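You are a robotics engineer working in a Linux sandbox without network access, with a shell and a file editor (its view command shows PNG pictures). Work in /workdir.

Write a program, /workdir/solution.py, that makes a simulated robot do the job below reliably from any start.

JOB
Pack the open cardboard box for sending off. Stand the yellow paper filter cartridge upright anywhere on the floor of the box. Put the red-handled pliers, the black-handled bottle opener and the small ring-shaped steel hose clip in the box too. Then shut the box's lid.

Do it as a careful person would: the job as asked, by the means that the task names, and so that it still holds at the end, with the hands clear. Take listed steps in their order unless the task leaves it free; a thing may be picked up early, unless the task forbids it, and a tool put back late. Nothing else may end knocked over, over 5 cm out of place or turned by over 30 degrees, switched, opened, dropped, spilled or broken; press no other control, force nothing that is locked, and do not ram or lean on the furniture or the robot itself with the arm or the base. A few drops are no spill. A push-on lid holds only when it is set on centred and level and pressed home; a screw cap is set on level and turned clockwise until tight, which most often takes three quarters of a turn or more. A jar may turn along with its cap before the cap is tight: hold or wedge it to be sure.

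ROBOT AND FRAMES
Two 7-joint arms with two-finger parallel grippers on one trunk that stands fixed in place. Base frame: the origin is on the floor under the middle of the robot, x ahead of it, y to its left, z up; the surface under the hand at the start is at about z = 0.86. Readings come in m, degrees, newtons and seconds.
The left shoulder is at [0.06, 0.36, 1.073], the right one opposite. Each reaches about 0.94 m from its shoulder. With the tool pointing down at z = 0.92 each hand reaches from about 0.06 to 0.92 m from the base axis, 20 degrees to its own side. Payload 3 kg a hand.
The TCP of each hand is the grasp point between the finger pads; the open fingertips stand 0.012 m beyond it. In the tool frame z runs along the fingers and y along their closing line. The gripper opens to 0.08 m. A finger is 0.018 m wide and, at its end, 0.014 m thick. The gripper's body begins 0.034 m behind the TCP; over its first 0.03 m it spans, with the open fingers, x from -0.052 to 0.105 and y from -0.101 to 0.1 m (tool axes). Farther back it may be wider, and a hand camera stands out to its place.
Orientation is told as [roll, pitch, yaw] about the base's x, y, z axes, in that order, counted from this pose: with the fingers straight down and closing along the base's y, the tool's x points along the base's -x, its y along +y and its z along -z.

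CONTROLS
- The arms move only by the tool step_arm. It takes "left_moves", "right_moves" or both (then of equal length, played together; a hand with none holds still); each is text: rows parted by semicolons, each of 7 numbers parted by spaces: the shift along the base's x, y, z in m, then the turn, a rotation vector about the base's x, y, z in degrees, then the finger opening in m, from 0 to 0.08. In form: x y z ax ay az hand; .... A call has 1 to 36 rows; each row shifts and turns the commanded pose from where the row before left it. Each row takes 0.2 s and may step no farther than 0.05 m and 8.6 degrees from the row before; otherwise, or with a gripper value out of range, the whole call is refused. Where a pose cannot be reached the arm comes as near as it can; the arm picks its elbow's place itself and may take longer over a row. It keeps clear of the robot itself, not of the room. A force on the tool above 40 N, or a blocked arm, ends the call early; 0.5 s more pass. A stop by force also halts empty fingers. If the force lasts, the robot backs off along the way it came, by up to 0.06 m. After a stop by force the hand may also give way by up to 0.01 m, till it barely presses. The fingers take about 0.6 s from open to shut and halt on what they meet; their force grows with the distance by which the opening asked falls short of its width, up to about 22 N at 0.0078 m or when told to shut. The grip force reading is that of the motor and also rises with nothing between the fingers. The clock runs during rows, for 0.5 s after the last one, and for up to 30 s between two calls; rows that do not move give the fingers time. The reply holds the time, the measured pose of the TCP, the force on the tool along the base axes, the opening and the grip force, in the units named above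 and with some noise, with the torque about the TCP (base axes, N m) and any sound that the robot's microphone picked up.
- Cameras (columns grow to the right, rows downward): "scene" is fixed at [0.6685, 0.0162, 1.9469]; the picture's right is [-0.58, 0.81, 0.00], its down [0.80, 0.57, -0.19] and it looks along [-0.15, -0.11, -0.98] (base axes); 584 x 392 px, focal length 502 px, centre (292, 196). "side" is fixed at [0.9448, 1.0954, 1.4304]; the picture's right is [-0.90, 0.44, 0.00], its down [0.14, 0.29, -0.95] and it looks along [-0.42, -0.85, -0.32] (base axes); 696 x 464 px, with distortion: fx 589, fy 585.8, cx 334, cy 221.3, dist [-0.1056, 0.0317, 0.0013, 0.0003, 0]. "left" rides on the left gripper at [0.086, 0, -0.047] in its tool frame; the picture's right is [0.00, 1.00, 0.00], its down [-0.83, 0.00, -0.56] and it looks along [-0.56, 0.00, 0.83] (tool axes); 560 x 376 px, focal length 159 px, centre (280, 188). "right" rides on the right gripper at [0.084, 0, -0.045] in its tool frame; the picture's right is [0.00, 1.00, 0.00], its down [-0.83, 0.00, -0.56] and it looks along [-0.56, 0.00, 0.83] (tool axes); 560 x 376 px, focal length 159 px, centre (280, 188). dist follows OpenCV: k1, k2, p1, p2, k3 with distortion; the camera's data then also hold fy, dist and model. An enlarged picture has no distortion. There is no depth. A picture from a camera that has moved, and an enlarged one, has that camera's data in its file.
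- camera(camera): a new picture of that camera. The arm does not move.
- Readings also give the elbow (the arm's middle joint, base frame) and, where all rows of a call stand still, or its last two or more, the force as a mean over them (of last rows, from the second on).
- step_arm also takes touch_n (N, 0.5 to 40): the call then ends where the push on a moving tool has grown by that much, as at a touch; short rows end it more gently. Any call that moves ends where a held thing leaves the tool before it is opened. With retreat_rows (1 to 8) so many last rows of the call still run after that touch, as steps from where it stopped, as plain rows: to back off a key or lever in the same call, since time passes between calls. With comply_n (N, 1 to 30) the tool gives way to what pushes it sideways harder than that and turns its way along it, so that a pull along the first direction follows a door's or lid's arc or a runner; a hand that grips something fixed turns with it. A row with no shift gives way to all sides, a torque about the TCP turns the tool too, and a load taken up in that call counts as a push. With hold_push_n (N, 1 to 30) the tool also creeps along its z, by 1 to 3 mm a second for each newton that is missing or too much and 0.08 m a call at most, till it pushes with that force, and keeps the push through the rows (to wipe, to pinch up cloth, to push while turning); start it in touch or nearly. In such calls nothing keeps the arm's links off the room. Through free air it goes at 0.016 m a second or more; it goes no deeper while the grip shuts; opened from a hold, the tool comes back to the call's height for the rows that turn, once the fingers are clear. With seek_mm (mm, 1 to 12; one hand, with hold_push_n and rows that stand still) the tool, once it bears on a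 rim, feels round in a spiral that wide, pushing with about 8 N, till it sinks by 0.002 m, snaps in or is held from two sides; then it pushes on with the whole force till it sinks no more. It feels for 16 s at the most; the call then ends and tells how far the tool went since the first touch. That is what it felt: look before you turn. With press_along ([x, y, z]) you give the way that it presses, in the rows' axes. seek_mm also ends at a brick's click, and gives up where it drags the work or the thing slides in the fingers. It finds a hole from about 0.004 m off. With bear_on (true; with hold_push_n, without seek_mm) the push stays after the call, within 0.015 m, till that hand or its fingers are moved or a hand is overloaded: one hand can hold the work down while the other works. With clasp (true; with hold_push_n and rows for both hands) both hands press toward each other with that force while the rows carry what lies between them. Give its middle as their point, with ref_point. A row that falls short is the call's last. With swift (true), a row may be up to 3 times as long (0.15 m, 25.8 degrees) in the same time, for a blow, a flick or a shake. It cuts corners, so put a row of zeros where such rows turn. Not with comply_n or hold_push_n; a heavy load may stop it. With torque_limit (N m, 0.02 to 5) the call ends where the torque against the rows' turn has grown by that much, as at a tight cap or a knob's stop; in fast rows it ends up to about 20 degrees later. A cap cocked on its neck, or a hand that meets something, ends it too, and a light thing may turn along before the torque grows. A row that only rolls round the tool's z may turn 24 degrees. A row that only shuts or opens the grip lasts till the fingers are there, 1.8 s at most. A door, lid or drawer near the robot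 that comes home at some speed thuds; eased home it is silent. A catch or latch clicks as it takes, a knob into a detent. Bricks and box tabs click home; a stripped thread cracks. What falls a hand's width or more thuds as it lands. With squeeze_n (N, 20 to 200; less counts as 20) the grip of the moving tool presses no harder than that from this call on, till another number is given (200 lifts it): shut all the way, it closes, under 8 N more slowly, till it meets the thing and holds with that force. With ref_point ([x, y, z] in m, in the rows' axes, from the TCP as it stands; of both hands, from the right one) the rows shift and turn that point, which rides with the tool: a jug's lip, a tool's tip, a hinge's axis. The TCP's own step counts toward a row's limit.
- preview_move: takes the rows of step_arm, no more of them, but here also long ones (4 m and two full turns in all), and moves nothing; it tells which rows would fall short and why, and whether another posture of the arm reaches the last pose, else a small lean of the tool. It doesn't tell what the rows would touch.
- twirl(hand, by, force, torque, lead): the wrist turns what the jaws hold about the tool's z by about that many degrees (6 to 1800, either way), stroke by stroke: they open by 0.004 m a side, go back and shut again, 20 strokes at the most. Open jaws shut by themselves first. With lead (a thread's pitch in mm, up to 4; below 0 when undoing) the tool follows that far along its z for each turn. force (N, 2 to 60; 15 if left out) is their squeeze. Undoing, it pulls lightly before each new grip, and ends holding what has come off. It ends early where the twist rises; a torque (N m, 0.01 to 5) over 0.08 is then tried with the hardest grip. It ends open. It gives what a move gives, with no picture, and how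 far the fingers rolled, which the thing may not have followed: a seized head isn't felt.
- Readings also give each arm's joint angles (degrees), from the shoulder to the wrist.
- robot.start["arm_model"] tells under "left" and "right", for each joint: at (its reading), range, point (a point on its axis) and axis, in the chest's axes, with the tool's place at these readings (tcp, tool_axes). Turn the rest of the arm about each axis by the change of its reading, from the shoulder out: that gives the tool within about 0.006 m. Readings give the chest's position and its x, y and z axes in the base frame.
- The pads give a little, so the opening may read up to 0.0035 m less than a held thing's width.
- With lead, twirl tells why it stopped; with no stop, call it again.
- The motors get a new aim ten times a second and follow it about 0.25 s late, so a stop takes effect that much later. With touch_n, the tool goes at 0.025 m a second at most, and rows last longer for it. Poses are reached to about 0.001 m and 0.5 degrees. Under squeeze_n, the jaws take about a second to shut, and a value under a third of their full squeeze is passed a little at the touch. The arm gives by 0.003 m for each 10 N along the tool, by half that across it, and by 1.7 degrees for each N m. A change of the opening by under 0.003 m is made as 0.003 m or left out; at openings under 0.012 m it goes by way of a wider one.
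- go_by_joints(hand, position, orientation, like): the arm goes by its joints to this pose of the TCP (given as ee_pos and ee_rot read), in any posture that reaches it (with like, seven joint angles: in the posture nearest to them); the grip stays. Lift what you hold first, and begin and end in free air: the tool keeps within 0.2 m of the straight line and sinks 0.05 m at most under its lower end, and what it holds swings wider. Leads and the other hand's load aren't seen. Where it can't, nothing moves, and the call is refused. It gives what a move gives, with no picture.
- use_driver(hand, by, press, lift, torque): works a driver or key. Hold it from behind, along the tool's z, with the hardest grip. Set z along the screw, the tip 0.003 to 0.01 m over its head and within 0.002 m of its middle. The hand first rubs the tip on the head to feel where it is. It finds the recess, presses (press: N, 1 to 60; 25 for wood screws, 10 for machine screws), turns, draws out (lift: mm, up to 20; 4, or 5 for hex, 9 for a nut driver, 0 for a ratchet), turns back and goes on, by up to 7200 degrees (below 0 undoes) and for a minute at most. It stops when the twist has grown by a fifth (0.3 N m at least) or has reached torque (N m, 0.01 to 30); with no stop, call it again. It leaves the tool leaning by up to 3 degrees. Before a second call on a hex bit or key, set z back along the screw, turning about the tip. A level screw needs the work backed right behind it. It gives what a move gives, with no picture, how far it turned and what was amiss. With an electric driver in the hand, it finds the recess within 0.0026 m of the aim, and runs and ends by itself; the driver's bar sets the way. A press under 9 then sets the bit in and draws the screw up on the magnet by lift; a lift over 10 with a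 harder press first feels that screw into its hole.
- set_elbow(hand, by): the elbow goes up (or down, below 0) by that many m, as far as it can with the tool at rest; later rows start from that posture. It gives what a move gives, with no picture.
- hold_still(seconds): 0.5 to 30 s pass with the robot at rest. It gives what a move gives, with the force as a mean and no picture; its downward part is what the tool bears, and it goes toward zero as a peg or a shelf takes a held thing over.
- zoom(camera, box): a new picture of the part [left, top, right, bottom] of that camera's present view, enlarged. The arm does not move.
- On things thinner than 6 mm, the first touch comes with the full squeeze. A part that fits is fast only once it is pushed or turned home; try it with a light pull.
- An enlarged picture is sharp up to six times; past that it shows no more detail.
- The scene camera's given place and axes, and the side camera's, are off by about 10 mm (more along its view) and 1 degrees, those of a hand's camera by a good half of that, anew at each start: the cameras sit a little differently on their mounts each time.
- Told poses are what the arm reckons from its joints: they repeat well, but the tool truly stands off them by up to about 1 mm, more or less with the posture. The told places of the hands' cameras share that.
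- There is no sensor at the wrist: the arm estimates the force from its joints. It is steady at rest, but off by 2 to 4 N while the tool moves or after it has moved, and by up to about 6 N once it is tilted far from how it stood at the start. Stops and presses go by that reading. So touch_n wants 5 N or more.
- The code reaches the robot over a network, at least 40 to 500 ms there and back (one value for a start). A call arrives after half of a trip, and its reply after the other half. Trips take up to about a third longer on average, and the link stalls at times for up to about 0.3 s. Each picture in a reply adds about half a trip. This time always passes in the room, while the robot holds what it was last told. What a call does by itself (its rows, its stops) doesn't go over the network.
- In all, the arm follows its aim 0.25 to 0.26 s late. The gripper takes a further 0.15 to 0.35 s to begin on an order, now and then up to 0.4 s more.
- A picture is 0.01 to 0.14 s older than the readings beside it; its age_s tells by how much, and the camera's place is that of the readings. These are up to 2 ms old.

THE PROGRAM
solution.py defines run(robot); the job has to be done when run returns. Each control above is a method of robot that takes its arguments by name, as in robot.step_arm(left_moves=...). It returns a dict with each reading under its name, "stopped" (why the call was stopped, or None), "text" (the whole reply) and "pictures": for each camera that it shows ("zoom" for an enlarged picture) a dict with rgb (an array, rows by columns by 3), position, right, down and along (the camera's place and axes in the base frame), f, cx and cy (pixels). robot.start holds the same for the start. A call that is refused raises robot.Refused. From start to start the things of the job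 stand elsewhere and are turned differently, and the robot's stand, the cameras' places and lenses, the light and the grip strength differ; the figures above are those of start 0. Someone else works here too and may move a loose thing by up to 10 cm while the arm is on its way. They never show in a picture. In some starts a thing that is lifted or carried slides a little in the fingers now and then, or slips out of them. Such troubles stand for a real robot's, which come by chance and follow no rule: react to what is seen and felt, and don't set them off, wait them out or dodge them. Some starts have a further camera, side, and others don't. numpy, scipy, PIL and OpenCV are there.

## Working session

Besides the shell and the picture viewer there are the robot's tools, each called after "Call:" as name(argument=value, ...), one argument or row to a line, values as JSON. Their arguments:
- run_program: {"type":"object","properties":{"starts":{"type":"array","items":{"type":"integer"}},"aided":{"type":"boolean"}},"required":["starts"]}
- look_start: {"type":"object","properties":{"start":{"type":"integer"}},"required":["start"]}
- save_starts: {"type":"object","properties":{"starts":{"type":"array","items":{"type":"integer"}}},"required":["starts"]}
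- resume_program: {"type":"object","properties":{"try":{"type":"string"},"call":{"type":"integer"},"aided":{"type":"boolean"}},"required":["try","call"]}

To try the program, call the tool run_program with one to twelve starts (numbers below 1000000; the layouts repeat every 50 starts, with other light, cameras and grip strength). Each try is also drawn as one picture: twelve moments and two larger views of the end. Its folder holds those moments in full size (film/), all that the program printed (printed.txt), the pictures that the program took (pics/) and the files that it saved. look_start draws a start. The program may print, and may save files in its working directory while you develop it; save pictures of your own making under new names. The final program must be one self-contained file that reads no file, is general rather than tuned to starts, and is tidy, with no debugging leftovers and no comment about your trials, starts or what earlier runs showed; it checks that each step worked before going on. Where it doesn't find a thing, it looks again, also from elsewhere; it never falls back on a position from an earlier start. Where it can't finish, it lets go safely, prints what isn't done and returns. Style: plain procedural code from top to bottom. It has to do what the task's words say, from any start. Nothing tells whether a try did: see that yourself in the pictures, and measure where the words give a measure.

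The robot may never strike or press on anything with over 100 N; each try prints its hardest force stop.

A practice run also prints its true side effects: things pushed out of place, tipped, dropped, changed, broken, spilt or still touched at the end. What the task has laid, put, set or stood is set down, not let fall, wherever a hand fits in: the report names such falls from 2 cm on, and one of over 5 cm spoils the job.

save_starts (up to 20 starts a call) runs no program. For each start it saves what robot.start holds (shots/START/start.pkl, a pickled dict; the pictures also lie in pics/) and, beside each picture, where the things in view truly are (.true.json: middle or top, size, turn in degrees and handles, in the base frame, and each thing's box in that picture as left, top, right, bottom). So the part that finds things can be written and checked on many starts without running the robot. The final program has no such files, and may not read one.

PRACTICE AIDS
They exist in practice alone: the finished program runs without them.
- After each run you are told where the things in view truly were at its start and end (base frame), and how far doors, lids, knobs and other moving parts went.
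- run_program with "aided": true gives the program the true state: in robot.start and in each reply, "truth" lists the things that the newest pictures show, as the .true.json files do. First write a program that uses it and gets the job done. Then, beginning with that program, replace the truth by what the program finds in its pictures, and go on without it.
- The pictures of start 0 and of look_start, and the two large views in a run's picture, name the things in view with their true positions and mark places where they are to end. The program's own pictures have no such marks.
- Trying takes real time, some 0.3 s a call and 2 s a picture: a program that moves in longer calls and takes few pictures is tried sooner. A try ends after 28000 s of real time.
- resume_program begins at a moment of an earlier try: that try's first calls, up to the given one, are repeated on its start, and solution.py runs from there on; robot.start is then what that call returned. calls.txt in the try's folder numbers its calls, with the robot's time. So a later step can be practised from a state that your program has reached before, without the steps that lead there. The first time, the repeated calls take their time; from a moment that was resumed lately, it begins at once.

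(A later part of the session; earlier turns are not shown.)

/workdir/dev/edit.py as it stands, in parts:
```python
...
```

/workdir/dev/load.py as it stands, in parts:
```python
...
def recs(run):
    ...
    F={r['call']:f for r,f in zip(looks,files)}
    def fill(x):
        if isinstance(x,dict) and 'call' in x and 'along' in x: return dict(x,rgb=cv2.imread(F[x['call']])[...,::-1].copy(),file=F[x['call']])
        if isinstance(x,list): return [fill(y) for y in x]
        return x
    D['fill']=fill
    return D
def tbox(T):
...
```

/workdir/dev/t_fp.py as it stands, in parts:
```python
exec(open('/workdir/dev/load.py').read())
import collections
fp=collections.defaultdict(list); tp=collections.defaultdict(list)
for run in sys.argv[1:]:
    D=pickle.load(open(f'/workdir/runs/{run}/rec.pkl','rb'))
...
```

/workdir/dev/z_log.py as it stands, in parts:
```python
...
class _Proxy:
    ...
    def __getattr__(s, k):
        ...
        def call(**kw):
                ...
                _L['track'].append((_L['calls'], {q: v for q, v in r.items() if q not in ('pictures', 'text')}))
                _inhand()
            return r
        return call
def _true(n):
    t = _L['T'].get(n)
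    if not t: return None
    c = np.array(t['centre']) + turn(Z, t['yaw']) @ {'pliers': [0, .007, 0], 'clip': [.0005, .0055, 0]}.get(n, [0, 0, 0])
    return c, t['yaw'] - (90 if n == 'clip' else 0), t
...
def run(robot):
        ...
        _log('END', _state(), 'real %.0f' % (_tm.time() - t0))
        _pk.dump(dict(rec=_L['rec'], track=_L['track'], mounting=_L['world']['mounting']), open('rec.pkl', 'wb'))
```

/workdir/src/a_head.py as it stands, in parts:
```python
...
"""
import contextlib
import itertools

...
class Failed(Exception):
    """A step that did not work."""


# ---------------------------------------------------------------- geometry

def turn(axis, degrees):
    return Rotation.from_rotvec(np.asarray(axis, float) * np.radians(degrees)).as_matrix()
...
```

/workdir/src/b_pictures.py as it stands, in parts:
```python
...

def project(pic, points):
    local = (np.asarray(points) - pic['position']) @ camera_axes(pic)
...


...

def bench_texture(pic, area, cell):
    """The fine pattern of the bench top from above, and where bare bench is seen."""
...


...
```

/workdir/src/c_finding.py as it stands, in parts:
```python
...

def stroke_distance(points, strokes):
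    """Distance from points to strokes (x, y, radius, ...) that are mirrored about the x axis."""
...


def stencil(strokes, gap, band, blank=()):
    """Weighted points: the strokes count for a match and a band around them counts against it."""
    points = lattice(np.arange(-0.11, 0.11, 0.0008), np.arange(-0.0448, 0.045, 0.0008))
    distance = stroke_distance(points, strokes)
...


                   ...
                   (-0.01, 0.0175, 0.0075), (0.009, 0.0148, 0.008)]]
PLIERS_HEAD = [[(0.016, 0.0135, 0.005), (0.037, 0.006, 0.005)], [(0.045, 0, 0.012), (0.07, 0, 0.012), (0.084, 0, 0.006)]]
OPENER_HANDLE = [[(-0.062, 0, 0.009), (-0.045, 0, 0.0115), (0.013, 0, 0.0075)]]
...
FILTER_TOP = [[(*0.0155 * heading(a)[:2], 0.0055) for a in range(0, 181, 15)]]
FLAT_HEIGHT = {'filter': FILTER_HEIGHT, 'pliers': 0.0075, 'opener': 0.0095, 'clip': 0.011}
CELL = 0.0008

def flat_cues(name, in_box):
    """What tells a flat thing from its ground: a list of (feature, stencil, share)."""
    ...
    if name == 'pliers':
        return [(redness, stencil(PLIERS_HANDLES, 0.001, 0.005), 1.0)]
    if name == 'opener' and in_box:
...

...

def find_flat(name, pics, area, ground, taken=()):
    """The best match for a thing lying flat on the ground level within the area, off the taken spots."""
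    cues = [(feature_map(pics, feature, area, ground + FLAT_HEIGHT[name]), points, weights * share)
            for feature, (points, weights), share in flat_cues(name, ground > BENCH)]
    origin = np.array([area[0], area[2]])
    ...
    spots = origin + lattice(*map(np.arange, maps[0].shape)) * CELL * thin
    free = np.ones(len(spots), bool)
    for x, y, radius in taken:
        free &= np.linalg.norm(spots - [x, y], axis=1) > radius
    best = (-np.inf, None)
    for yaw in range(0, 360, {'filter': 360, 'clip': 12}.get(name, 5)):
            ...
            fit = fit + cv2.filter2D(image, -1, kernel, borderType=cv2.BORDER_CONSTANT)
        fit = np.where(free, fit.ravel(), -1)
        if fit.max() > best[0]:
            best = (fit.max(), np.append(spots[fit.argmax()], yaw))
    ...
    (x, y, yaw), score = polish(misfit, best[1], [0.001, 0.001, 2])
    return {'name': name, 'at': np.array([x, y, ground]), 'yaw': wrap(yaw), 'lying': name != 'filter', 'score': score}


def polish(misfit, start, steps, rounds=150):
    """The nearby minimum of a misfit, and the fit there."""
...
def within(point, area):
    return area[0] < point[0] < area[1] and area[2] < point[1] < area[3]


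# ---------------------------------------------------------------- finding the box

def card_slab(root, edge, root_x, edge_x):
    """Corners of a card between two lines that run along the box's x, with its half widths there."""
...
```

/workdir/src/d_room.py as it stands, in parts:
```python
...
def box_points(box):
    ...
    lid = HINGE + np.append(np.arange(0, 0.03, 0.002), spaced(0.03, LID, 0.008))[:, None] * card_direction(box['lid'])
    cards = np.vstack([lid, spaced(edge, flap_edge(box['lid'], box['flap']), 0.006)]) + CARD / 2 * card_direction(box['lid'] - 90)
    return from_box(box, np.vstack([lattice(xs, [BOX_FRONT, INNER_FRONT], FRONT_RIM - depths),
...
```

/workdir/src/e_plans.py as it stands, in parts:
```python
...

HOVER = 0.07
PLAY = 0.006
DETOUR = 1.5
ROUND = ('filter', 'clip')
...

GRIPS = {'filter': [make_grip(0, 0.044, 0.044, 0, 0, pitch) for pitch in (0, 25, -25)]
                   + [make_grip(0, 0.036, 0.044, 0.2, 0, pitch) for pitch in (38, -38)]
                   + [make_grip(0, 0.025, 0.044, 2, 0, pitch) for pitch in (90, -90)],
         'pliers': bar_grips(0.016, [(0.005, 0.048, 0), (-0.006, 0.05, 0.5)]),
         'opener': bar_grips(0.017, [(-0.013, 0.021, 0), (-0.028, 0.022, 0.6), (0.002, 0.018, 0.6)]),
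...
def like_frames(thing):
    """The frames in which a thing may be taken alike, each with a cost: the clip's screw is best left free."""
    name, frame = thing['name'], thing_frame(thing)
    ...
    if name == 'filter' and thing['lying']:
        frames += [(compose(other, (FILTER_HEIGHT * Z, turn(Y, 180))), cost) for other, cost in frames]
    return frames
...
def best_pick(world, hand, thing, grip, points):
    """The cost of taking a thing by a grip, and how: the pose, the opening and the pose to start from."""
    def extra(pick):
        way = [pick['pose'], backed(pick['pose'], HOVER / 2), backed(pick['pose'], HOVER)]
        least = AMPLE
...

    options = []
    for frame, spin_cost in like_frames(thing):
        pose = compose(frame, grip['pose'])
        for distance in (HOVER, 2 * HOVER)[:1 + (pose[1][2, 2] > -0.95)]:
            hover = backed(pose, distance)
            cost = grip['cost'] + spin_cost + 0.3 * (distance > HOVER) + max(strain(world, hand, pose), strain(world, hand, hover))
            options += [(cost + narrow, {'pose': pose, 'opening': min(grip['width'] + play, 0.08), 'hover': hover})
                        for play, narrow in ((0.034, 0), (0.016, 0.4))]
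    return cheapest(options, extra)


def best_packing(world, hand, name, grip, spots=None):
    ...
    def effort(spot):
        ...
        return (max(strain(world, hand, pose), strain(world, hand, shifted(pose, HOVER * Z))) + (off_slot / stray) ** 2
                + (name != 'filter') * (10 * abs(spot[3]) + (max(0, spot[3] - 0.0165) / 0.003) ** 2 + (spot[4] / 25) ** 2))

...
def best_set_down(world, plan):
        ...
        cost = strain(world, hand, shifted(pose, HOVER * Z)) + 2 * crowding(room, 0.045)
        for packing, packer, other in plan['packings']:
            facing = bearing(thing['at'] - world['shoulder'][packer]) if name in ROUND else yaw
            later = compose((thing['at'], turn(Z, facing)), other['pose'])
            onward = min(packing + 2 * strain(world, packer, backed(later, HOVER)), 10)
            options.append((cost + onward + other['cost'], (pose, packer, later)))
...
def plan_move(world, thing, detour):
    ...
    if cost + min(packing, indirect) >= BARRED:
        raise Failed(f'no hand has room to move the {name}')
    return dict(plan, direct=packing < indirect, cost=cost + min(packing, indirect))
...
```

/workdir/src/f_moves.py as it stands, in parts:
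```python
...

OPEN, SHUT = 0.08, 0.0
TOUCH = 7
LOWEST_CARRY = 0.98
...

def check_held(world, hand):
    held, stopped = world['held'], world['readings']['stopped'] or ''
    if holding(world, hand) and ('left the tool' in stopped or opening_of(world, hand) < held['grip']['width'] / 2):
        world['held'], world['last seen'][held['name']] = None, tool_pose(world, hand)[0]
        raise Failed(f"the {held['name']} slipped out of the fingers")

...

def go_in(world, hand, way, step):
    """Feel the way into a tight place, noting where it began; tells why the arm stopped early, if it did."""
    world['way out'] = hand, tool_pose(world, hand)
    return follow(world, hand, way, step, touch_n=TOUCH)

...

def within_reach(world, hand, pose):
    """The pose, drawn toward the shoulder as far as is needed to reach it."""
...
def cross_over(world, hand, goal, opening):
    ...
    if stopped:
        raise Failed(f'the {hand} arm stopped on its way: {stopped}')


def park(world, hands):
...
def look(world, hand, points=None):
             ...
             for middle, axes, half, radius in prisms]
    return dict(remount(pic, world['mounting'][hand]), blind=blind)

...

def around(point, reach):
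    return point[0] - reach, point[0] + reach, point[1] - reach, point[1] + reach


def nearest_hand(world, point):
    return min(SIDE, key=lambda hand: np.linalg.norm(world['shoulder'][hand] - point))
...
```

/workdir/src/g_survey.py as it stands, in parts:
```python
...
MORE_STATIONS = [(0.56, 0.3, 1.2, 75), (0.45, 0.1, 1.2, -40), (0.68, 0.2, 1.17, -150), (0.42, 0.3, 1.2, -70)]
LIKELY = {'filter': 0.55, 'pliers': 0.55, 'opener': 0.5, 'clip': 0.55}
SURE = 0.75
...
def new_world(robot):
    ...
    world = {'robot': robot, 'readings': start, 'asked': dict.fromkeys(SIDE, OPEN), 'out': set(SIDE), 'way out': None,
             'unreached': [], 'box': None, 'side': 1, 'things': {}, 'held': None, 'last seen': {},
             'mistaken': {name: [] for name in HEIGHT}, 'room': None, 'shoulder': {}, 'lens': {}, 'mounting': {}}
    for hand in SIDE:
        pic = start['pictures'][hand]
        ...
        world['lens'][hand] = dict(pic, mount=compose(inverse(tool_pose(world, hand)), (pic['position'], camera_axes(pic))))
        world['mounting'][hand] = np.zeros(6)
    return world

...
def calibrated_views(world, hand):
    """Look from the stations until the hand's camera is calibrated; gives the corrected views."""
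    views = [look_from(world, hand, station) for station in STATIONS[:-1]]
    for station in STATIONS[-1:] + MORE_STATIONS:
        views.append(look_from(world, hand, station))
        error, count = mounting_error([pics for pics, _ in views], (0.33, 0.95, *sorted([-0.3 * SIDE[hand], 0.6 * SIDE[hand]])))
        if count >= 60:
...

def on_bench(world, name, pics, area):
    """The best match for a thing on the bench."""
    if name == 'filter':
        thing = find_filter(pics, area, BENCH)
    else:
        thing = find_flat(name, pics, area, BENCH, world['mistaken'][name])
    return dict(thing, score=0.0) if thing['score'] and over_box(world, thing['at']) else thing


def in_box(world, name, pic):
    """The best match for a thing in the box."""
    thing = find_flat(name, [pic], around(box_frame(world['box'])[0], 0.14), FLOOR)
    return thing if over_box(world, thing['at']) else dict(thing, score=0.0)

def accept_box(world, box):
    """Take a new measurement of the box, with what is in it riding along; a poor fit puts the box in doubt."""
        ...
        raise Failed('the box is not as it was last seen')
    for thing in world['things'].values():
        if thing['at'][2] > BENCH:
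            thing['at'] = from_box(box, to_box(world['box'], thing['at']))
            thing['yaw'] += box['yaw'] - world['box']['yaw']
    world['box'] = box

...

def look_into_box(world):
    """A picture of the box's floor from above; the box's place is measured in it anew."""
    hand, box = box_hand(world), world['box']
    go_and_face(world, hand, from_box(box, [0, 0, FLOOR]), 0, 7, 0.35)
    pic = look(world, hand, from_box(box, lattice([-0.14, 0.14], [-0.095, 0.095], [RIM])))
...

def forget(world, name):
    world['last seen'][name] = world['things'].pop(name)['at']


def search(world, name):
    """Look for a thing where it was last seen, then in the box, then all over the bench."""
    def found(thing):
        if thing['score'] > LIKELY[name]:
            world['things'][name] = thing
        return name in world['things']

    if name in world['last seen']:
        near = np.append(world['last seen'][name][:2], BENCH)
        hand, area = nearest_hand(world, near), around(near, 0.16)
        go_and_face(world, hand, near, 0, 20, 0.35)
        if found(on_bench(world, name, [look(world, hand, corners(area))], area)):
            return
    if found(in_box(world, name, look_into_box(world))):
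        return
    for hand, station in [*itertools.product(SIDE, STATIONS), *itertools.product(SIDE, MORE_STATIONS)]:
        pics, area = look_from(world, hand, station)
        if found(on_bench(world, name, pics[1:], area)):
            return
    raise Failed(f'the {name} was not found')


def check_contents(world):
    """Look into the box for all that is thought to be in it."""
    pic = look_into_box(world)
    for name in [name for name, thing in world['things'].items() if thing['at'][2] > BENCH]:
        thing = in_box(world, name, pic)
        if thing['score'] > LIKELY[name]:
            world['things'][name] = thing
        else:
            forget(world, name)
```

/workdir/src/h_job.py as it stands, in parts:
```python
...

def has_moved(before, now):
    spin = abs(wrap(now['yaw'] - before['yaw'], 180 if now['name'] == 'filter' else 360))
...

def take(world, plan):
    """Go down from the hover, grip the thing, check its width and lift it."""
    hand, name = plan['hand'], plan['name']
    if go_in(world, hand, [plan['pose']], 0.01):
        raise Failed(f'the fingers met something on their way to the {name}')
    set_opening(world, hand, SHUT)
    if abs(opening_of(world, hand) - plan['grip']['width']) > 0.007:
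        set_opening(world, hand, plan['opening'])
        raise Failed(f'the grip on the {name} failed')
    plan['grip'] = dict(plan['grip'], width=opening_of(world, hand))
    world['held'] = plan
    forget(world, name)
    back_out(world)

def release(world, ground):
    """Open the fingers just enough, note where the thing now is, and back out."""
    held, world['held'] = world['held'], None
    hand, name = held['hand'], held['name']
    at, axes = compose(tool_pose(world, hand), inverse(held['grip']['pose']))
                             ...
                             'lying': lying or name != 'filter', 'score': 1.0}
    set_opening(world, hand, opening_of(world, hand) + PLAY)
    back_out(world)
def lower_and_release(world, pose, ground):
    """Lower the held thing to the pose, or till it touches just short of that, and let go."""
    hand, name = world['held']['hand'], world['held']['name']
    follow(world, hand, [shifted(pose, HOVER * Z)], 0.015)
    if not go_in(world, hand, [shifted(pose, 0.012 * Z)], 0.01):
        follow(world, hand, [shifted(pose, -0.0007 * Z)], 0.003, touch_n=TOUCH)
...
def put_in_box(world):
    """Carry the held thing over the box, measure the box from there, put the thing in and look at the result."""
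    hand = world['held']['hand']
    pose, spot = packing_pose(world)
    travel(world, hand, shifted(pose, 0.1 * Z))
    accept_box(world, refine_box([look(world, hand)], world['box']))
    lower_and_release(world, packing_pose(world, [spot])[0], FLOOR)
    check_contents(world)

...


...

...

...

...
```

```bash
cd /workdir && cat > dev/t_screw.py <<'E'
exec(open('/workdir/dev/load.py').read())
def steel(rgb):
    red,green,blue=channels(rgb)
    usual=cv2.medianBlur(np.clip(blue,0,255).astype(np.uint8),61)+5.
    return (np.clip((blue/usual-1.15)/.5,0,1)*np.clip((blue/(red+1)-.6)/.15,0,1)).astype(np.float32)
OUT=[]
for s in range(12):
    D=recs(f'012_start{s}'); L=[r for r in D['rec'] if r['fn']=='look']; G={}
    for hand in ('left','right'):
        W=[D['fill'](r['out']) for r in L[:30] if r['out']['hand']==hand and r['out']['f']<170]
        sm=np.vstack([(lambda v:v[0][v[1]])(plan_view(p,p['rgb'].astype(np.float32),(.5,.72,-.45,.45),BENCH,.005)) for p in W])
        ch=np.log(sm+3); ch-=ch[:,[1]]; m=np.median(ch,0)
        for _ in range(3): m=ch[np.linalg.norm(ch-m,axis=1)<.15].mean(0)
        G[hand]=np.exp(-m)
    R=[r for r in D['rec'] if r['fn']=='in_box' and r['args'][0]=='opener']
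    seen=set()
    for r in R:
        T=r['truth']; inb=np.abs(to_box(tbox(T),T['clip']['centre'])[:2]).max()<.12
        if inb in seen: continue
        seen.add(inb)
        pic=D['fill'](r['args'][1]); pic['rgb']=np.clip(pic['rgb']*G[pic['hand']],0,255).astype(np.uint8); b=r['box']
        area=(b['x']-.14,b['x']+.14,b['y']-.14,b['y']+.14)
        F=feature_map([pic],steel,area,FLOOR+.016)
        spots=lattice(np.arange(area[0],area[1],CELL),np.arange(area[2],area[3],CELL),[0])
        free=(np.abs(to_box(b,spots)[:,:2])<[INNER_X-.004,INNER_Y-.004]).all(1)
        th=dict(r['things'],opener=r['out'])
        for n,t in th.items():
            if n in('pliers','opener'):
                loc=placed(inverse((t['at'],turn(Z,t['yaw']))),spots)
                free&=stroke_distance(loc,PLIERS_HEAD if n=='pliers' else OUTLINES[n])>.005
        F=F*free.reshape(F.shape); B=blur(F,3); i=B.argmax()
        c=np.array(T['clip']['centre'])
        print(s,inb,'%.2f'%B.max(),'dist %.0f'%(np.linalg.norm((spots[i]-c)[:2])*1e3))
        rgb,_=plan_view(pic,pic['rgb'],area,FLOOR+.016,CELL); rgb=rgb.copy(); rgb[~free.reshape(F.shape)]//=2; rgb[...,1]=np.maximum(rgb[...,1],F*255)
        OUT.append(rgb[...,::-1][:350,:350])
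while len(OUT)%7: OUT.append(OUT[0]*0)
cv2.imwrite('/workdir/dev/m.png',cv2.resize(np.vstack([np.hstack(OUT[i:i+7]) for i in range(0,len(OUT),7)]),None,fx=.7,fy=.7,interpolation=cv2.INTER_AREA))
E
python3 dev/t_screw.py
```

```text
0 False 0.11 dist 250
0 True 0.75 dist 20
1 False 0.02 dist 232
1 True 0.90 dist 18
2 False 0.02 dist 311
2 True 0.77 dist 17
3 False 0.00 dist 477
3 True 0.57 dist 21
4 False 0.02 dist 421
4 True 0.85 dist 19
5 False 0.18 dist 289
5 True 0.71 dist 19
6 False 0.39 dist 393
6 True 0.95 dist 22
7 False 0.39 dist 509
7 True 0.90 dist 20
10 False 0.29 dist 180
10 True 0.80 dist 21
11 False 0.00 dist 179
11 True 0.92 dist 22
```

```bash
cd /workdir && cp -r src dev/src_012 && cat > dev/e8.py <<'E'
exec(open('/workdir/dev/edit.py').read())
edit('src/a_head.py',[('''    """A step that did not work."""
''','''    """A step that did not work."""


class Missing(Failed):
    """A search that found nothing."""
'''),('import contextlib\n','import collections\nimport contextlib\n')])
edit('src/b_pictures.py',[('''def project(pic, points):''','''def balanced(pic, gains):
    return dict(pic, rgb=np.clip(pic['rgb'] * gains + 0.5, 0, 255).astype(np.uint8))


def project(pic, points):'''),
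('''def bench_texture(''','''def grey_gains(pics):
    """The gains for red, green and blue that make the bench top grey."""
    views = [plan_view(pic, pic['rgb'].astype(np.float32), (0.5, 0.72, -0.45, 0.45), BENCH, 0.005) for pic in pics]
    tints = np.log(np.vstack([rgb[valid] for rgb, valid in views]) + 3)
    tints -= tints[:, [1]]
    usual = np.median(tints, 0)
    for _ in range(3):
        apart = np.linalg.norm(tints - usual, axis=1)
        usual = tints[apart <= max(0.15, np.quantile(apart, 0.2))].mean(0)
    return np.exp(-usual)


def bench_texture(''')])
edit('src/c_finding.py',[('''def stroke_distance(''','''def steel_on_cardboard(rgb):
    red, _, blue = channels(rgb)
    usual = cv2.medianBlur(blue.astype(np.uint8), 61) + 5.0
    return np.clip((blue / usual - 1.15) / 0.5, 0, 1) * np.clip((blue / (red + 1) - 0.6) / 0.15, 0, 1)


def stroke_distance('''),
('''np.arange(-0.0448, 0.045, 0.0008))''','''np.arange(-0.08, 0.0801, 0.0008))'''),
('''PLIERS_HEAD = [[''','''PLIERS_PIVOT = np.array([0.048, 0, 0])
PLIERS_HEAD = [['''),
("'pliers': 0.0075,","'pliers': 0.011,"),
('def flat_cues(name, in_box):','def flat_cues(name, in_box, spread):'),
("        return [(redness, stencil(PLIERS_HANDLES, 0.001, 0.005), 1.0)]",
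 "        handles = placed((PLIERS_PIVOT, turn(Z, -spread)), PLIERS_HANDLES - PLIERS_PIVOT)\n        return [(redness, stencil(handles, 0.001, 0.005), 1.0)]"),
('''def find_flat(name, pics, area, ground, taken=()):
    """The best match for a thing lying flat on the ground level within the area, off the taken spots."""''',
'''def find_flat(name, pics, area, ground, taken=(), spread=0):
    """The best match for a thing lying flat on the ground level within the area, off the taken spots.

    The spread is the angle by which each handle of the pliers stands open.
    """'''),
('flat_cues(name, ground > BENCH)]','flat_cues(name, ground > BENCH, spread)]'),
("""'lying': name != 'filter', 'score': score}


def polish(""","""'lying': name != 'filter', 'score': score,
            'spread': spread}


def find_clip_in_box(pic, box, others):
    \"\"\"The clip, told by the one patch of steel that no other thing explains: its band mirrors the cardboard.\"\"\"
    area = around(box_frame(box)[0], 0.14)
    steel = feature_map([pic], steel_on_cardboard, area, FLOOR + 0.016)
    spots = lattice(np.arange(area[0], area[1], CELL), np.arange(area[2], area[3], CELL), [FLOOR])
    free = (np.abs(to_box(box, spots)[:, :2]) < [INNER_X - 0.004, INNER_Y - 0.004]).all(1)
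    for thing in others:
        bright = {'pliers': PLIERS_HEAD, 'opener': OUTLINES['opener']}.get(thing['name'], ())
        free &= stroke_distance(placed(inverse(thing_frame(thing)), spots), bright) > 0.006
    steel = blur(steel * free.reshape(steel.shape), 3)
    return {'name': 'clip', 'at': spots[steel.argmax()], 'yaw': 0, 'lying': True, 'score': 1.1 * steel.max()}


def polish("""),
('''    return area[0] < point[0] < area[1] and area[2] < point[1] < area[3]
''','''    return area[0] < point[0] < area[1] and area[2] < point[1] < area[3]


def around(point, reach):
    return point[0] - reach, point[0] + reach, point[1] - reach, point[1] + reach
''')])
edit('src/d_room.py',[("+ CARD / 2 * card_direction(box['lid'] - 90)","+ CARD * card_direction(box['lid'] - 90)")])
edit('src/e_plans.py',[('HOVER = 0.07\n','HOVER, NEAR = 0.07, 0.035\n'),
("[(0.005, 0.048, 0), (-0.006, 0.05, 0.5)]","[(0.003, 0.048, 0), (-0.007, 0.05, 0.5)]"),
("        frames += [(compose(other, (FILTER_HEIGHT * Z, turn(Y, 180))), cost) for other, cost in frames]","        frames += [(compose(other, (FILTER_HEIGHT * Z, turn(Y, 180))), 10) for other, _ in frames]"),
('''    """The frames in which a thing may be taken alike, each with a cost: the clip's screw is best left free."""''',
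'''    """The frames in which a thing may be taken, with costs for touching the clip's screw or upending the filter."""'''),
('''the pose, the opening and the pose to start from."""''','''the opening, the pose and two poses on the way to it."""'''),
(('''    options = []
    for frame, spin_cost in like_frames(thing):''','''    return cheapest(options, extra)'''),'''    options = []
    width = grip['width'] + 2 * PLIERS_PIVOT[0] * np.radians(thing.get('spread', 0))
    for frame, spin_cost in like_frames(thing):
        pose = compose(frame, grip['pose'])
        near = NEAR * (1 + (thing['name'] == 'filter' and thing['lying'])) / max(-pose[1][2, 2], 0.5)
        for beyond in (HOVER - NEAR, 2 * HOVER - NEAR)[:1 + (pose[1][2, 2] > -0.95)]:
            way = {'hover': backed(pose, near + beyond), 'near': backed(pose, near), 'pose': pose}
            cost = grip['cost'] + spin_cost + 0.3 * (beyond > HOVER) + max(strain(world, hand, way[key]) for key in ('hover', 'pose'))
            options += [(cost + narrow, dict(way, opening=min(width + play, OPEN))) for play, narrow in ((0.034, 0), (0.016, 0.4))]
'''),
("way = [pick['pose'], backed(pick['pose'], HOVER / 2), backed(pick['pose'], HOVER)]","way = [pick['pose'], backed(pick['pose'], NEAR / 2), pick['near']]"),
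("PLAY = 0.006\n","OPEN, SHUT, PLAY = 0.08, 0.0, 0.006\n"),
("max(0, spot[3] - 0.0165)","max(0, spot[3] - 0.0175)"),
("""        raise Failed(f'no hand has room to move the {name}')""","""        world['unreached'].clear()
        raise Failed(f'no hand has room to move the {name}')""")])
edit('src/f_moves.py',[("OPEN, SHUT = 0.08, 0.0\n",""),
('''def around(point, reach):
    return point[0] - reach, point[0] + reach, point[1] - reach, point[1] + reach


''',''),
('''def within_reach(''','''def keep_elbow_up(world, hand):
    """Raise the elbow where it has drifted to one side."""
    shoulder = world['shoulder'][hand]
    across = heading(bearing(tool_pose(world, hand)[0] - shoulder) + 90)
    if abs((world['readings'][f'{hand}_elbow'] - shoulder) @ across) > 0.06:
        world['readings'] = world['robot'].set_elbow(hand=hand, by=0.2)


def within_reach('''),
("""stopped on its way: {stopped}')
""","""stopped on its way: {stopped}')
    keep_elbow_up(world, hand)
"""),
("    return dict(remount(pic, world['mounting'][hand]), blind=blind)","    return dict(balanced(remount(pic, world['mounting'][hand]), world['gains'][hand]), blind=blind)")])
edit('src/g_survey.py',[("LIKELY = {'filter': 0.55,","LIKELY = {'filter': 0.45,"),
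("'lens': {}, 'mounting': {}}","'lens': {},\n             'mounting': dict.fromkeys(SIDE, np.zeros(6)), 'gains': dict.fromkeys(SIDE, np.ones(3))}"),
("        world['mounting'][hand] = np.zeros(6)\n",""),
(('''    views = [look_from(world, hand, station) for station in STATIONS[:-1]]''','''    for station in STATIONS[-1:]'''),
'''    views = [look_from(world, hand, station) for station in STATIONS[:-1]]
    world['gains'][hand] = grey_gains([pics[0] for pics, _ in views])
    views = [([balanced(pic, world['gains'][hand]) for pic in pics], area) for pics, area in views]
'''),
('''        thing = find_flat(name, pics, area, BENCH, world['mistaken'][name])
''','''        thing = find_flat(name, pics, area, BENCH, world['mistaken'][name])
    if name == 'pliers' and 0.25 < thing['score'] < SURE:
        thing = best_match([thing] + [find_flat(name, pics, area, BENCH, spread=spread) for spread in (3, 6, 9, 12, 16, 20)])
'''),
('''def on_bench(''','''def is_inside(thing):
    return thing['at'][2] > (BENCH + FLOOR) / 2


def best_match(things):
    return max(things, key=lambda thing: thing['score'])


def on_bench('''),
(('''    thing = find_flat(name, [pic], around(box_frame''','''def accept_box'''),'''    area = around(box_frame(world['box'])[0], 0.14)
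    if name == 'clip':
        return find_clip_in_box(pic, world['box'], filter(is_inside, world['things'].values()))
    thing = find_flat(name, [pic], area, FLOOR)
    if name == 'filter' and thing['score'] < SURE:
        thing = find_filter([pic], area, FLOOR)
    return thing if thing['score'] and over_box(world, thing['at']) else dict(thing, score=0.0)


'''),
("""    for thing in world['things'].values():
        if thing['at'][2] > BENCH:
            thing['at'] = from_box(box, to_box(world['box'], thing['at']))
            thing['yaw'] += box['yaw'] - world['box']['yaw']
""","""    for thing in filter(is_inside, world['things'].values()):
        thing['at'] = from_box(box, to_box(world['box'], thing['at']))
        thing['yaw'] += (box['yaw'] - world['box']['yaw']) * thing['lying']
"""),
(('def forget(world, name):',''),'''def forget(world, name):
    world['last seen'][name] = world['things'].pop(name)


def note(world, thing):
    """Take a match for the thing if it is good enough. A filter that has fallen over points away from where it stood."""
    name = thing['name']
    if thing['score'] < LIKELY[name]:
        return False
    before = world['things'].get(name) or world['last seen'].get(name)
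    if name == 'filter' and thing['lying'] and before:
        top = before['yaw'] if before['lying'] else bearing(thing['at'] - before['at'])
        thing['yaw'] = top + wrap(thing['yaw'] - top, 180)
    world['things'][name] = thing
    return True


def search(world, name):
    """Look for a thing where it was last seen, then in the box, then all over the bench."""
    last = world['last seen'].get(name)
    if last:
        near = np.append(last['at'][:2], BENCH)
        hand, area = nearest_hand(world, near), around(near, 0.19)
        go_and_face(world, hand, near, 0, 25, 0.35)
        if note(world, on_bench(world, name, [look(world, hand, corners(area))], area)):
            return
    for turned_by in (0, 60):
        if note(world, in_box(world, name, look_into_box(world, turned_by))):
            return
    for hand, station in [*itertools.product(SIDE, STATIONS), *itertools.product(SIDE, MORE_STATIONS)]:
        with contextlib.suppress(Failed):
            pics, area = look_from(world, hand, station)
            if note(world, on_bench(world, name, pics[1:], area)):
                return
    if name == 'filter' or not last or not over_box(world, last['at']):
        raise Missing(f'the {name} was not found')
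    print(f'the {name} went into the box and is nowhere on the bench, so it must lie covered')
    world['things'][name] = dict(last, at=np.append(last['at'][:2], FLOOR), score=0.0)


def check_contents(world):
    """Look into the box for all that was seen or put in it."""
    pic = look_into_box(world)
    for name in HEIGHT:
        thing = world['things'].get(name)
        if thing and is_inside(thing) and thing['score'] and not note(world, in_box(world, name, pic)):
            forget(world, name)
'''),
("def look_into_box(world):","def look_into_box(world, turned_by=0):"),
("from_box(box, [0, 0, FLOOR]), 0, 7, 0.35)","from_box(box, [0, 0, FLOOR]), turned_by, 7, 0.35)")])
edit('src/f_moves.py',[('''def check_held(world, hand):''','''def held_thing(world, ground):
    """The held thing as it would be on the ground level under the hand."""
    held = world['held']
    at, axes = compose(tool_pose(world, held['hand']), inverse(held['grip']['pose']))
    tipped = held['name'] == 'filter' and axes[2, 2] < 0.5
    at = at + tipped * FILTER_HEIGHT / 2 * axes[:, 2]
    lying = tipped or held['name'] != 'filter'
    return {'name': held['name'], 'at': np.append(at[:2], ground), 'yaw': bearing(axes[:, 2 * tipped]) * lying,
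            'lying': lying, 'score': 1.0}


def check_held(world, hand):'''),
("        world['held'], world['last seen'][held['name']] = None, tool_pose(world, hand)[0]\n","        world['last seen'][held['name']], world['held'] = held_thing(world, BENCH), None\n"),
('''def go_in(world, hand, way, step):
    """Feel the way into a tight place, noting where it began; tells why the arm stopped early, if it did."""
    world['way out'] = hand, tool_pose(world, hand)
''','''def go_in(world, hand, way, step):
    """Feel the way into a tight place, noting where it began; tells why the arm stopped early, if it did."""
    world['way out'] = world['way out'] or (hand, tool_pose(world, hand))
''')])
edit('src/h_job.py',[(('def has_moved(before, now):','def take('),'''def spin_between(before, now):
    return wrap(now['yaw'] - before['yaw'])


def has_moved(before, now):
    return (np.linalg.norm(now['at'] - before['at']) > 0.008 or now['lying'] != before['lying']
            or now.get('spread') != before.get('spread')
            or abs(spin_between(before, now)) > (30 if now['name'] == 'clip' else 10))


def come_near(world, plan):
    """Bring the open fingers just over a thing and look at it; tells whether it was seen."""
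    hand, name = plan['hand'], plan['name']
    thing = world['things'][name]
    world['room'] = None if plan['direct'] else room_map(look_from(world, hand, (0.55, 0.07 * SIDE[hand], 1.27, 0))[0])
    travel(world, hand, plan['hover'], plan['opening'])
    if go_in(world, hand, [plan['near']], 0.01):
        forget(world, name)
        raise Failed(f'the fingers met something over the {name}')
    pic = look(world, hand, corners(around(thing['at'], 0.06 if name in ROUND else 0.1)))
    if is_inside(thing):
        return note(world, in_box(world, name, pic))
    return note(world, on_bench(world, name, [pic], around(thing['at'], 0.13)))


def approach(world, name, detour):
    """Come near a thing, planning anew until it is where it was thought to be; gives the corrected plan."""
    confirmed = False
    for _ in range(5):
        before = world['things'][name]
        plan = plan_move(world, before, detour)
        if come_near(world, plan) or confirmed:
            now = world['things'][name]
            if not has_moved(before, now):
                change = compose((now['at'], turn(Z, spin_between(before, now))), (-before['at'], np.eye(3)))
                return dict(plan, near=compose(change, plan['near']), pose=compose(change, plan['pose']))
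            continue
        forget(world, name)
        search(world, name)
        confirmed = not has_moved(before, world['things'][name])
        if confirmed and name != 'filter' and world['things'][name]['score'] < SURE - 0.15:
            world['mistaken'][name].append((*before['at'][:2], 0.02))
            forget(world, name)
            raise Failed(f'what seemed to be the {name} is something else')
    raise Failed(f'the {name} does not stay in its place')


'''),
(('def take(','    plan[\'grip\'] = dict('),'''def take(world, plan):
    """Go the rest of the way down, grip the thing, check its width and lift it."""
    hand, name = plan['hand'], plan['name']
    forget(world, name)
    if go_in(world, hand, [plan['near'], plan['pose']], 0.01):
        raise Failed(f'the fingers met something on their way to the {name}')
    set_opening(world, hand, SHUT)
    if abs(opening_of(world, hand) - plan['grip']['width']) > 0.007:
        set_opening(world, hand, plan['opening'])
        raise Failed(f'the grip on the {name} failed')
'''),
("""    world['held'] = plan
    forget(world, name)
""","""    world['held'] = plan
"""),
(("    held, world['held'] = world['held'], None\n","    set_opening(world, hand, opening_of(world, hand) + PLAY)"),"""    hand, name = world['held']['hand'], world['held']['name']
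    world['things'][name], world['held'] = held_thing(world, ground), None
"""),
("""    accept_box(world, refine_box([look(world, hand)], world['box']))
""","""    if name not in ROUND and abs(opening_of(world, hand) - world['held']['grip']['width']) > 0.0008:
        raise Failed(f'the {name} slid in the fingers')
    accept_box(world, refine_box([look(world, hand)], world['box']))
"""),
("""    hand = world['held']['hand']
    pose, spot = packing_pose(world)""","""    hand, name = world['held']['hand'], world['held']['name']
    pose, spot = packing_pose(world)"""),
(('def is_packed(','def unpacked('),'''def is_packed(world, name):
    """Whether a thing is in the box; the filter has to stand, and to leave room for the pliers."""
    thing = world['things'].get(name)
    if name != 'filter' or not thing or not is_inside(thing):
        return bool(thing) and is_inside(thing)
    off_slot = np.linalg.norm(to_box(world['box'], thing['at'])[:2] - [world['side'] * SLOTS[name][0], SLOTS[name][1]])
    return not thing['lying'] and (off_slot < 0.018 or is_packed(world, 'pliers'))


'''),
(('''    detours = dict.fromkeys(HEIGHT, DETOUR)''','''

# ---------------------------------------------------------------- shutting'''),'''    detours, setbacks = dict.fromkeys(HEIGHT, DETOUR), collections.Counter()
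    for _ in range(50):
        try:
            if world['held']:
                set_down(world)
            if world['box']['score'] < BOX_FITS:
                measure_box(world)
            if not unpacked(world):
                return
            name = unpacked(world)[0]
            if name not in world['things']:
                search(world, name)
                continue
            take(world, approach(world, name, detours[name]))
            if world['held']['direct']:
                put_in_box(world)
            else:
                detours[name] *= 2
                set_down(world)
        except Failed as trouble:
            print(trouble)
            setbacks[str(trouble)] += 1
            if setbacks[str(trouble)] >= (2 if isinstance(trouble, Missing) else 7):
                raise
    raise Failed('too many attempts went wrong')
''')])
E
python3 dev/e8.py && cat dev/t_plan.py && cat dev/build.sh
```

```text
import glob,time,sys
for f in sorted(glob.glob('/workdir/src/[a-e]_*.py')): exec(open(f).read())
exec(open('/workdir/dev/common.py').read())
np.set_printoptions(precision=3,suppress=True,linewidth=170)
NM={'new filter element':'filter','pliers':'pliers','bottle opener':'opener','hose clip':'clip'}
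def mine(n,t):
    off={'pliers':[0,.007,0],'clip':[.0005,.0055,0]}.get(n,[0,0,0])
    c=np.array(t['centre'])+turn(Z,t['yaw'])@off; c[2]=BENCH
    return dict(name=n,at=c,yaw=t['yaw']-(90 if n=='clip' else 0),lying=n!='filter')
def make(s):
    T=truth(s); f=T['cardboard box floor']
    return dict(box=dict(x=f['top'][0],y=f['top'][1],yaw=f['yaw'],lid=130.1,flap=59),things={n:mine(n,T[N]) for N,n in NM.items()},unreached=[],
      shoulder={'left':np.array([.06,.36,1.073]),'right':np.array([.06,-.36,1.073])})
def room(W):
    sh=(len(np.arange(*SHARED_AREA[:2],ROOM_CELL)),len(np.arange(*SHARED_AREA[2:],ROOM_CELL))); b=np.ones(sh,np.uint8)
    P=obstacles(W).T; c=np.clip(np.round((P[:,:2]-SHARED_AREA[::2])/ROOM_CELL).astype(int),0,np.array(sh)-1); b[tuple(c.T)]=0
    b[:40]=0; b[235:]=0; b[:,[0,-1]]=0
    cv2.fillConvexPoly(b,np.round((from_box(W['box'],[[-.12,-.07,0],[.12,-.07,0],[.12,.07,0],[-.12,.07,0]])[:,:2]-SHARED_AREA[::2])/ROOM_CELL).astype(int)[:,::-1],0)
    W['room']=cv2.distanceTransform(b,cv2.DIST_L2,5)*ROOM_CELL
if __name__=='__main__':
  for s in map(int,sys.argv[1:]):
    try: W=make(s)
    except KeyError as e: print(s,'missing',e); continue
    t0=time.time(); W['side']=choose_side(W); o=['%+d'%W['side']]
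    try:
      for n in HEIGHT:
        for k in range(3):
            p=plan_move(W,W['things'][n],1.5*3**k); pitch=np.linalg.norm(yaw_and_lean(p['pose'][1])[1])
            tag='%s%s%s'%(p['hand'][0],'%.0f'%pitch if pitch>1 else '','' if p['grip']['cost']<.35 else '*')
            if p['direct']:
                c,pose,spot=best_packing(W,p['hand'],n,p['grip']); fr=compose(pose,inverse(p['grip']['pose']))
                W['things'][n]=dict(W['things'][n],at=np.r_[fr[0][:2],FLOOR],yaw=bearing(fr[1][:,0])); o.append('%s %s %.1f+%.1f|'%(n[0].upper(),tag,p['cost']-c,c)); break
            room(W); c,pose=best_set_down(W,p); fr=compose(pose,inverse(p['grip']['pose']))
            W['things'][n]=dict(W['things'][n],at=fr[0],yaw=bearing(fr[1][:,0])); o.append('via %s %.1f'%(tag,c))
    except Exception as e: o.append('FAIL %r'%e)
    print(s,' '.join(o),'%.0fs'%(time.time()-t0),flush=True)
#!/bin/bash
# dev/build.sh [final]
cd /workdir; cat src/[a-z]_*.py > /tmp/sol.py; [ "$1" = final ] || cat dev/z_log.py >> /tmp/sol.py
python3 -m py_compile /tmp/sol.py && cp /tmp/sol.py solution.py && wc -l solution.py
```

```bash
cd /workdir && cat > dev/e9.py <<'E'
exec(open('/workdir/dev/edit.py').read())
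edit('src/c_finding.py',[('''def find_flat(name, pics, area, ground, taken=(), spread=0):
    """The best match for a thing lying flat on the ground level within the area, off the taken spots.
''','''def find_flat(name, pics, area, ground, spread=0):
    """The best match for a thing lying flat on the ground level within the area.
'''),
('''    free = np.ones(len(spots), bool)
    for x, y, radius in taken:
        free &= np.linalg.norm(spots - [x, y], axis=1) > radius
''',''),('''        fit = np.where(free, fit.ravel(), -1)
''','')])
edit('src/g_survey.py',[("""'last seen': {},
             'mistaken': {name: [] for name in HEIGHT}, 'room': None, 'shoulder': {}, 'lens': {},
             'mounting'""","""'last seen': {}, 'room': None,
             'shoulder': {}, 'lens': {}, 'mounting'"""),
("""    if name == 'filter':
        thing = find_filter(pics, area, BENCH)
    else:
        thing = find_flat(name, pics, area, BENCH, world['mistaken'][name])
""","""    thing = find_filter(pics, area, BENCH) if name == 'filter' else find_flat(name, pics, area, BENCH)
"""),("BENCH, spread=spread)","BENCH, spread)")])
edit('src/h_job.py',[("now.get('spread') != before.get('spread')","abs(now.get('spread', 0) - before.get('spread', 0)) > 4"),
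(("        if confirmed and name != 'filter'","    raise Failed(f'the {name} does not stay"),"")])
edit('src/e_plans.py',[("""    options = []
    for x, y, yaw in lattice(np.arange(0.51""","""    sequels = [(0, packer, other) for packer in SIDE for other in RIGHTING] if lying else plan['packings']
    options = []
    for x, y, yaw in lattice(np.arange(0.51"""),
("""        for packing, packer, other in plan['packings']:
            facing = bearing(thing['at'] - world['shoulder'][packer]) if name in ROUND else yaw
            later = compose((thing['at'], turn(Z, facing)), other['pose'])
""","""        for packing, packer, other in sequels:
            facing = bearing(thing['at'] - world['shoulder'][packer]) if name in ROUND and not lying else yaw
            later = compose(thing_frame(dict(thing, yaw=facing)), other['pose'])
"""),
("""GRIPS = {'filter': [make_grip(0, 0.044, 0.044, 0, 0, pitch) for pitch in (0, 25, -25)]
                   + [make_grip(0, 0.036, 0.044, 0.2, 0, pitch) for pitch in (38, -38)]
""","""RIGHTING = [make_grip(0, 0.036, 0.044, 0.2, 0, pitch) for pitch in (38, -38)]
GRIPS = {'filter': [make_grip(0, 0.044, 0.044, 0, 0, pitch) for pitch in (0, 25, -25)] + RIGHTING
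""")])
edit('dev/z_log.py',[("mounting=_L['world']['mounting'])","mounting=_L['world']['mounting'], gains=_L['world']['gains'])"),
("""                _inhand()
""","""                _inhand()
            if k == 'set_elbow': _log('elbow', kw['hand'], _L['elbow'][kw['hand']], r[kw['hand'] + '_elbow'], r['stopped'] or '')
            if 'left_elbow' in r: _L['elbow'] = {h: r[h + '_elbow'] for h in SIDE}
"""),("[0, .007, 0]","[0, .008, 0]")])
edit('dev/load.py',[("[0,.007,0]","[0,.008,0]"),("[a-c]_*","[a-g]_*"),
("""    def fill(x):
        if isinstance(x,dict) and 'call' in x and 'along' in x: return dict(x,rgb=cv2.imread(F[x['call']])[...,::-1].copy(),file=F[x['call']])
""","""    G=dict.fromkeys(('left','right'),np.ones(3))
    def fill(x):
        if isinstance(x,dict) and 'call' in x and 'along' in x: return balanced(dict(x,rgb=cv2.imread(F[x['call']])[...,::-1].copy(),file=F[x['call']]),G[x['hand']])
"""),("    D['fill']=fill\n","""    G.update(D.get('gains') or {h:grey_gains([fill(r['out']) for r in looks if r['out']['hand']==h and r['out']['f']<170][:2]) for h in G}) if run[:3]!='012' else G.update({h:grey_gains([fill(r['out']) for r in [r for r in looks if r['out']['hand']==h and r['out']['f']<170][:2]]) for h in G})
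    D['fill']=fill; D['G']=G
""")])
E
python3 dev/e9.py && dev/build.sh && cat > dev/t_box.py <<'E'
exec(open('/workdir/dev/load.py').read())
for run in sys.argv[1:]:
    D=recs(run); o=[]
    for r in [r for r in D['rec'] if r['fn']=='refine_box'][1:10]:
        t=tbox(r['truth']); a=r['args']; b=refine_box(D['fill'](a[0]),*a[1:])
        e=lambda b:'%.2f %+.1f %+.1f %+.1f'%(b['score'],*(to_box(t,[b['x'],b['y'],0])[:2]*1e3),wrap(b['yaw']-t['yaw']))
        if r['held'] or len(a)>2: o.append('%s %s'%((r['held'] or {'name':'-'})['name'][0],e(b))+(' lid %.0f'%b['lid'])*(len(a)>2))
    print(run[4:],D['G']['left'].round(2).tolist(),' | '.join(o),flush=True)
E
(python3 dev/t_box.py 012_start{0,1,2,3,4,5} > /tmp/a.txt &  python3 dev/t_box.py 012_start{6,7,8,9,10,11} > /tmp/b.txt; wait); cat /tmp/a.txt /tmp/b.txt
```

```text
1665 solution.py
start0 [0.7900000214576721, 1.0, 1.1299999952316284] - 0.97 -0.8 +1.2 +0.1 lid 129 | f 0.98 -0.3 -0.0 +0.2 | p 0.94 -0.0 +1.4 +0.6 | - 0.96 -0.4 +0.1 +0.2 lid 131 | - 0.97 -0.6 +1.0 +0.2 lid 129 | p 0.93 -0.1 -0.6 +0.9 | - 0.96 +0.3 -0.2 +0.5 lid 131 | - 0.96 -0.4 +1.0 +0.2 lid 129
start1 [1.0, 1.0, 0.9900000095367432] - 0.95 -0.1 +1.4 +0.0 lid 130 | f 0.95 -0.5 +0.7 +0.1 | p 0.95 -0.8 +1.9 +0.3 | o 0.91 -0.8 +1.9 -0.4 | c 0.96 -0.3 +0.9 +0.1
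start2 [0.9800000190734863, 1.0, 1.0199999809265137] - 0.96 +0.7 +0.2 +0.6 lid 130 | f 0.97 +0.4 +0.7 +0.4 | p 0.97 +0.2 +0.1 +0.4 | o 0.94 +0.8 +1.9 +1.2 | c 0.96 +0.6 +3.0 +0.7
start3 [0.9599999785423279, 1.0, 1.0099999904632568] - 0.96 -0.4 -0.3 +0.4 lid 130 | f 0.96 -0.0 +1.0 +0.5 | p 0.95 +0.0 +0.6 +0.9 | o 0.93 +1.5 +0.3 -0.6 | c 0.97 +0.5 +1.7 -0.5
start4 [1.0099999904632568, 1.0, 0.949999988079071] - 0.97 -0.3 -0.1 +0.5 lid 131 | f 0.97 -0.1 -0.2 +0.5 | p 0.98 -0.0 -0.4 +0.6 | o 0.97 -1.5 -0.2 -0.1 | c 0.97 +1.2 -0.4 +0.5
start5 [1.0, 1.0, 0.9800000190734863] - 0.96 +0.3 -0.6 +0.3 lid 132 | f 0.96 -0.7 -0.4 +0.0 | p 0.96 -0.6 -1.0 -0.2 | o 0.93 -0.5 -1.4 +0.2 | c 0.96 +2.2 -0.3 +0.4
start6 [0.9900000095367432, 1.0, 1.0] - 0.96 -0.3 -0.3 +0.5 lid 133 | f 0.96 -0.9 +0.4 +0.5 | p 0.97 -0.5 +0.2 +0.3 | o 0.96 -3.1 -0.3 +0.1 | c 0.96 -0.3 +0.6 +0.2
start7 [0.9900000095367432, 1.0, 0.9900000095367432] - 0.96 -1.3 +1.0 -0.3 lid 130 | f 0.97 -1.5 +0.4 -0.2 | p 0.98 -0.4 +0.6 -0.2 | o 0.96 +0.3 +0.7 +0.4 | c 0.95 -0.5 +0.3 -0.4
start8 [1.0199999809265137, 1.0, 0.9399999976158142] - 0.97 +0.2 +1.4 -0.0 lid 129 | f 0.97 +0.5 +2.9 -0.0
start9 [0.949999988079071, 1.0, 1.0] - 0.97 -0.0 +1.1 -0.4 lid 130 | f 0.98 +0.3 +2.0 -0.5 | p 0.98 -0.4 +0.9 +0.5 | o 0.94 +1.1 +2.2 +1.2
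start10 [0.9599999785423279, 1.0, 1.0199999809265137] - 0.97 -0.1 +0.6 -0.0 lid 130 | f 0.97 +0.9 +1.2 +0.0 | p 0.98 +0.6 +0.8 -0.1 | o 0.97 +1.7 +1.2 -0.1 | c 0.96 +0.6 +1.1 -0.1
start11 [1.0199999809265137, 1.0, 0.9900000095367432] - 0.97 -0.5 +0.8 +0.6 lid 131 | f 0.97 -0.6 +0.6 +0.4 | p 0.98 +0.9 +0.1 +0.6 | o 0.95 -2.8 -0.7 +1.0 | c 0.95 -1.4 +2.6 +0.5
```

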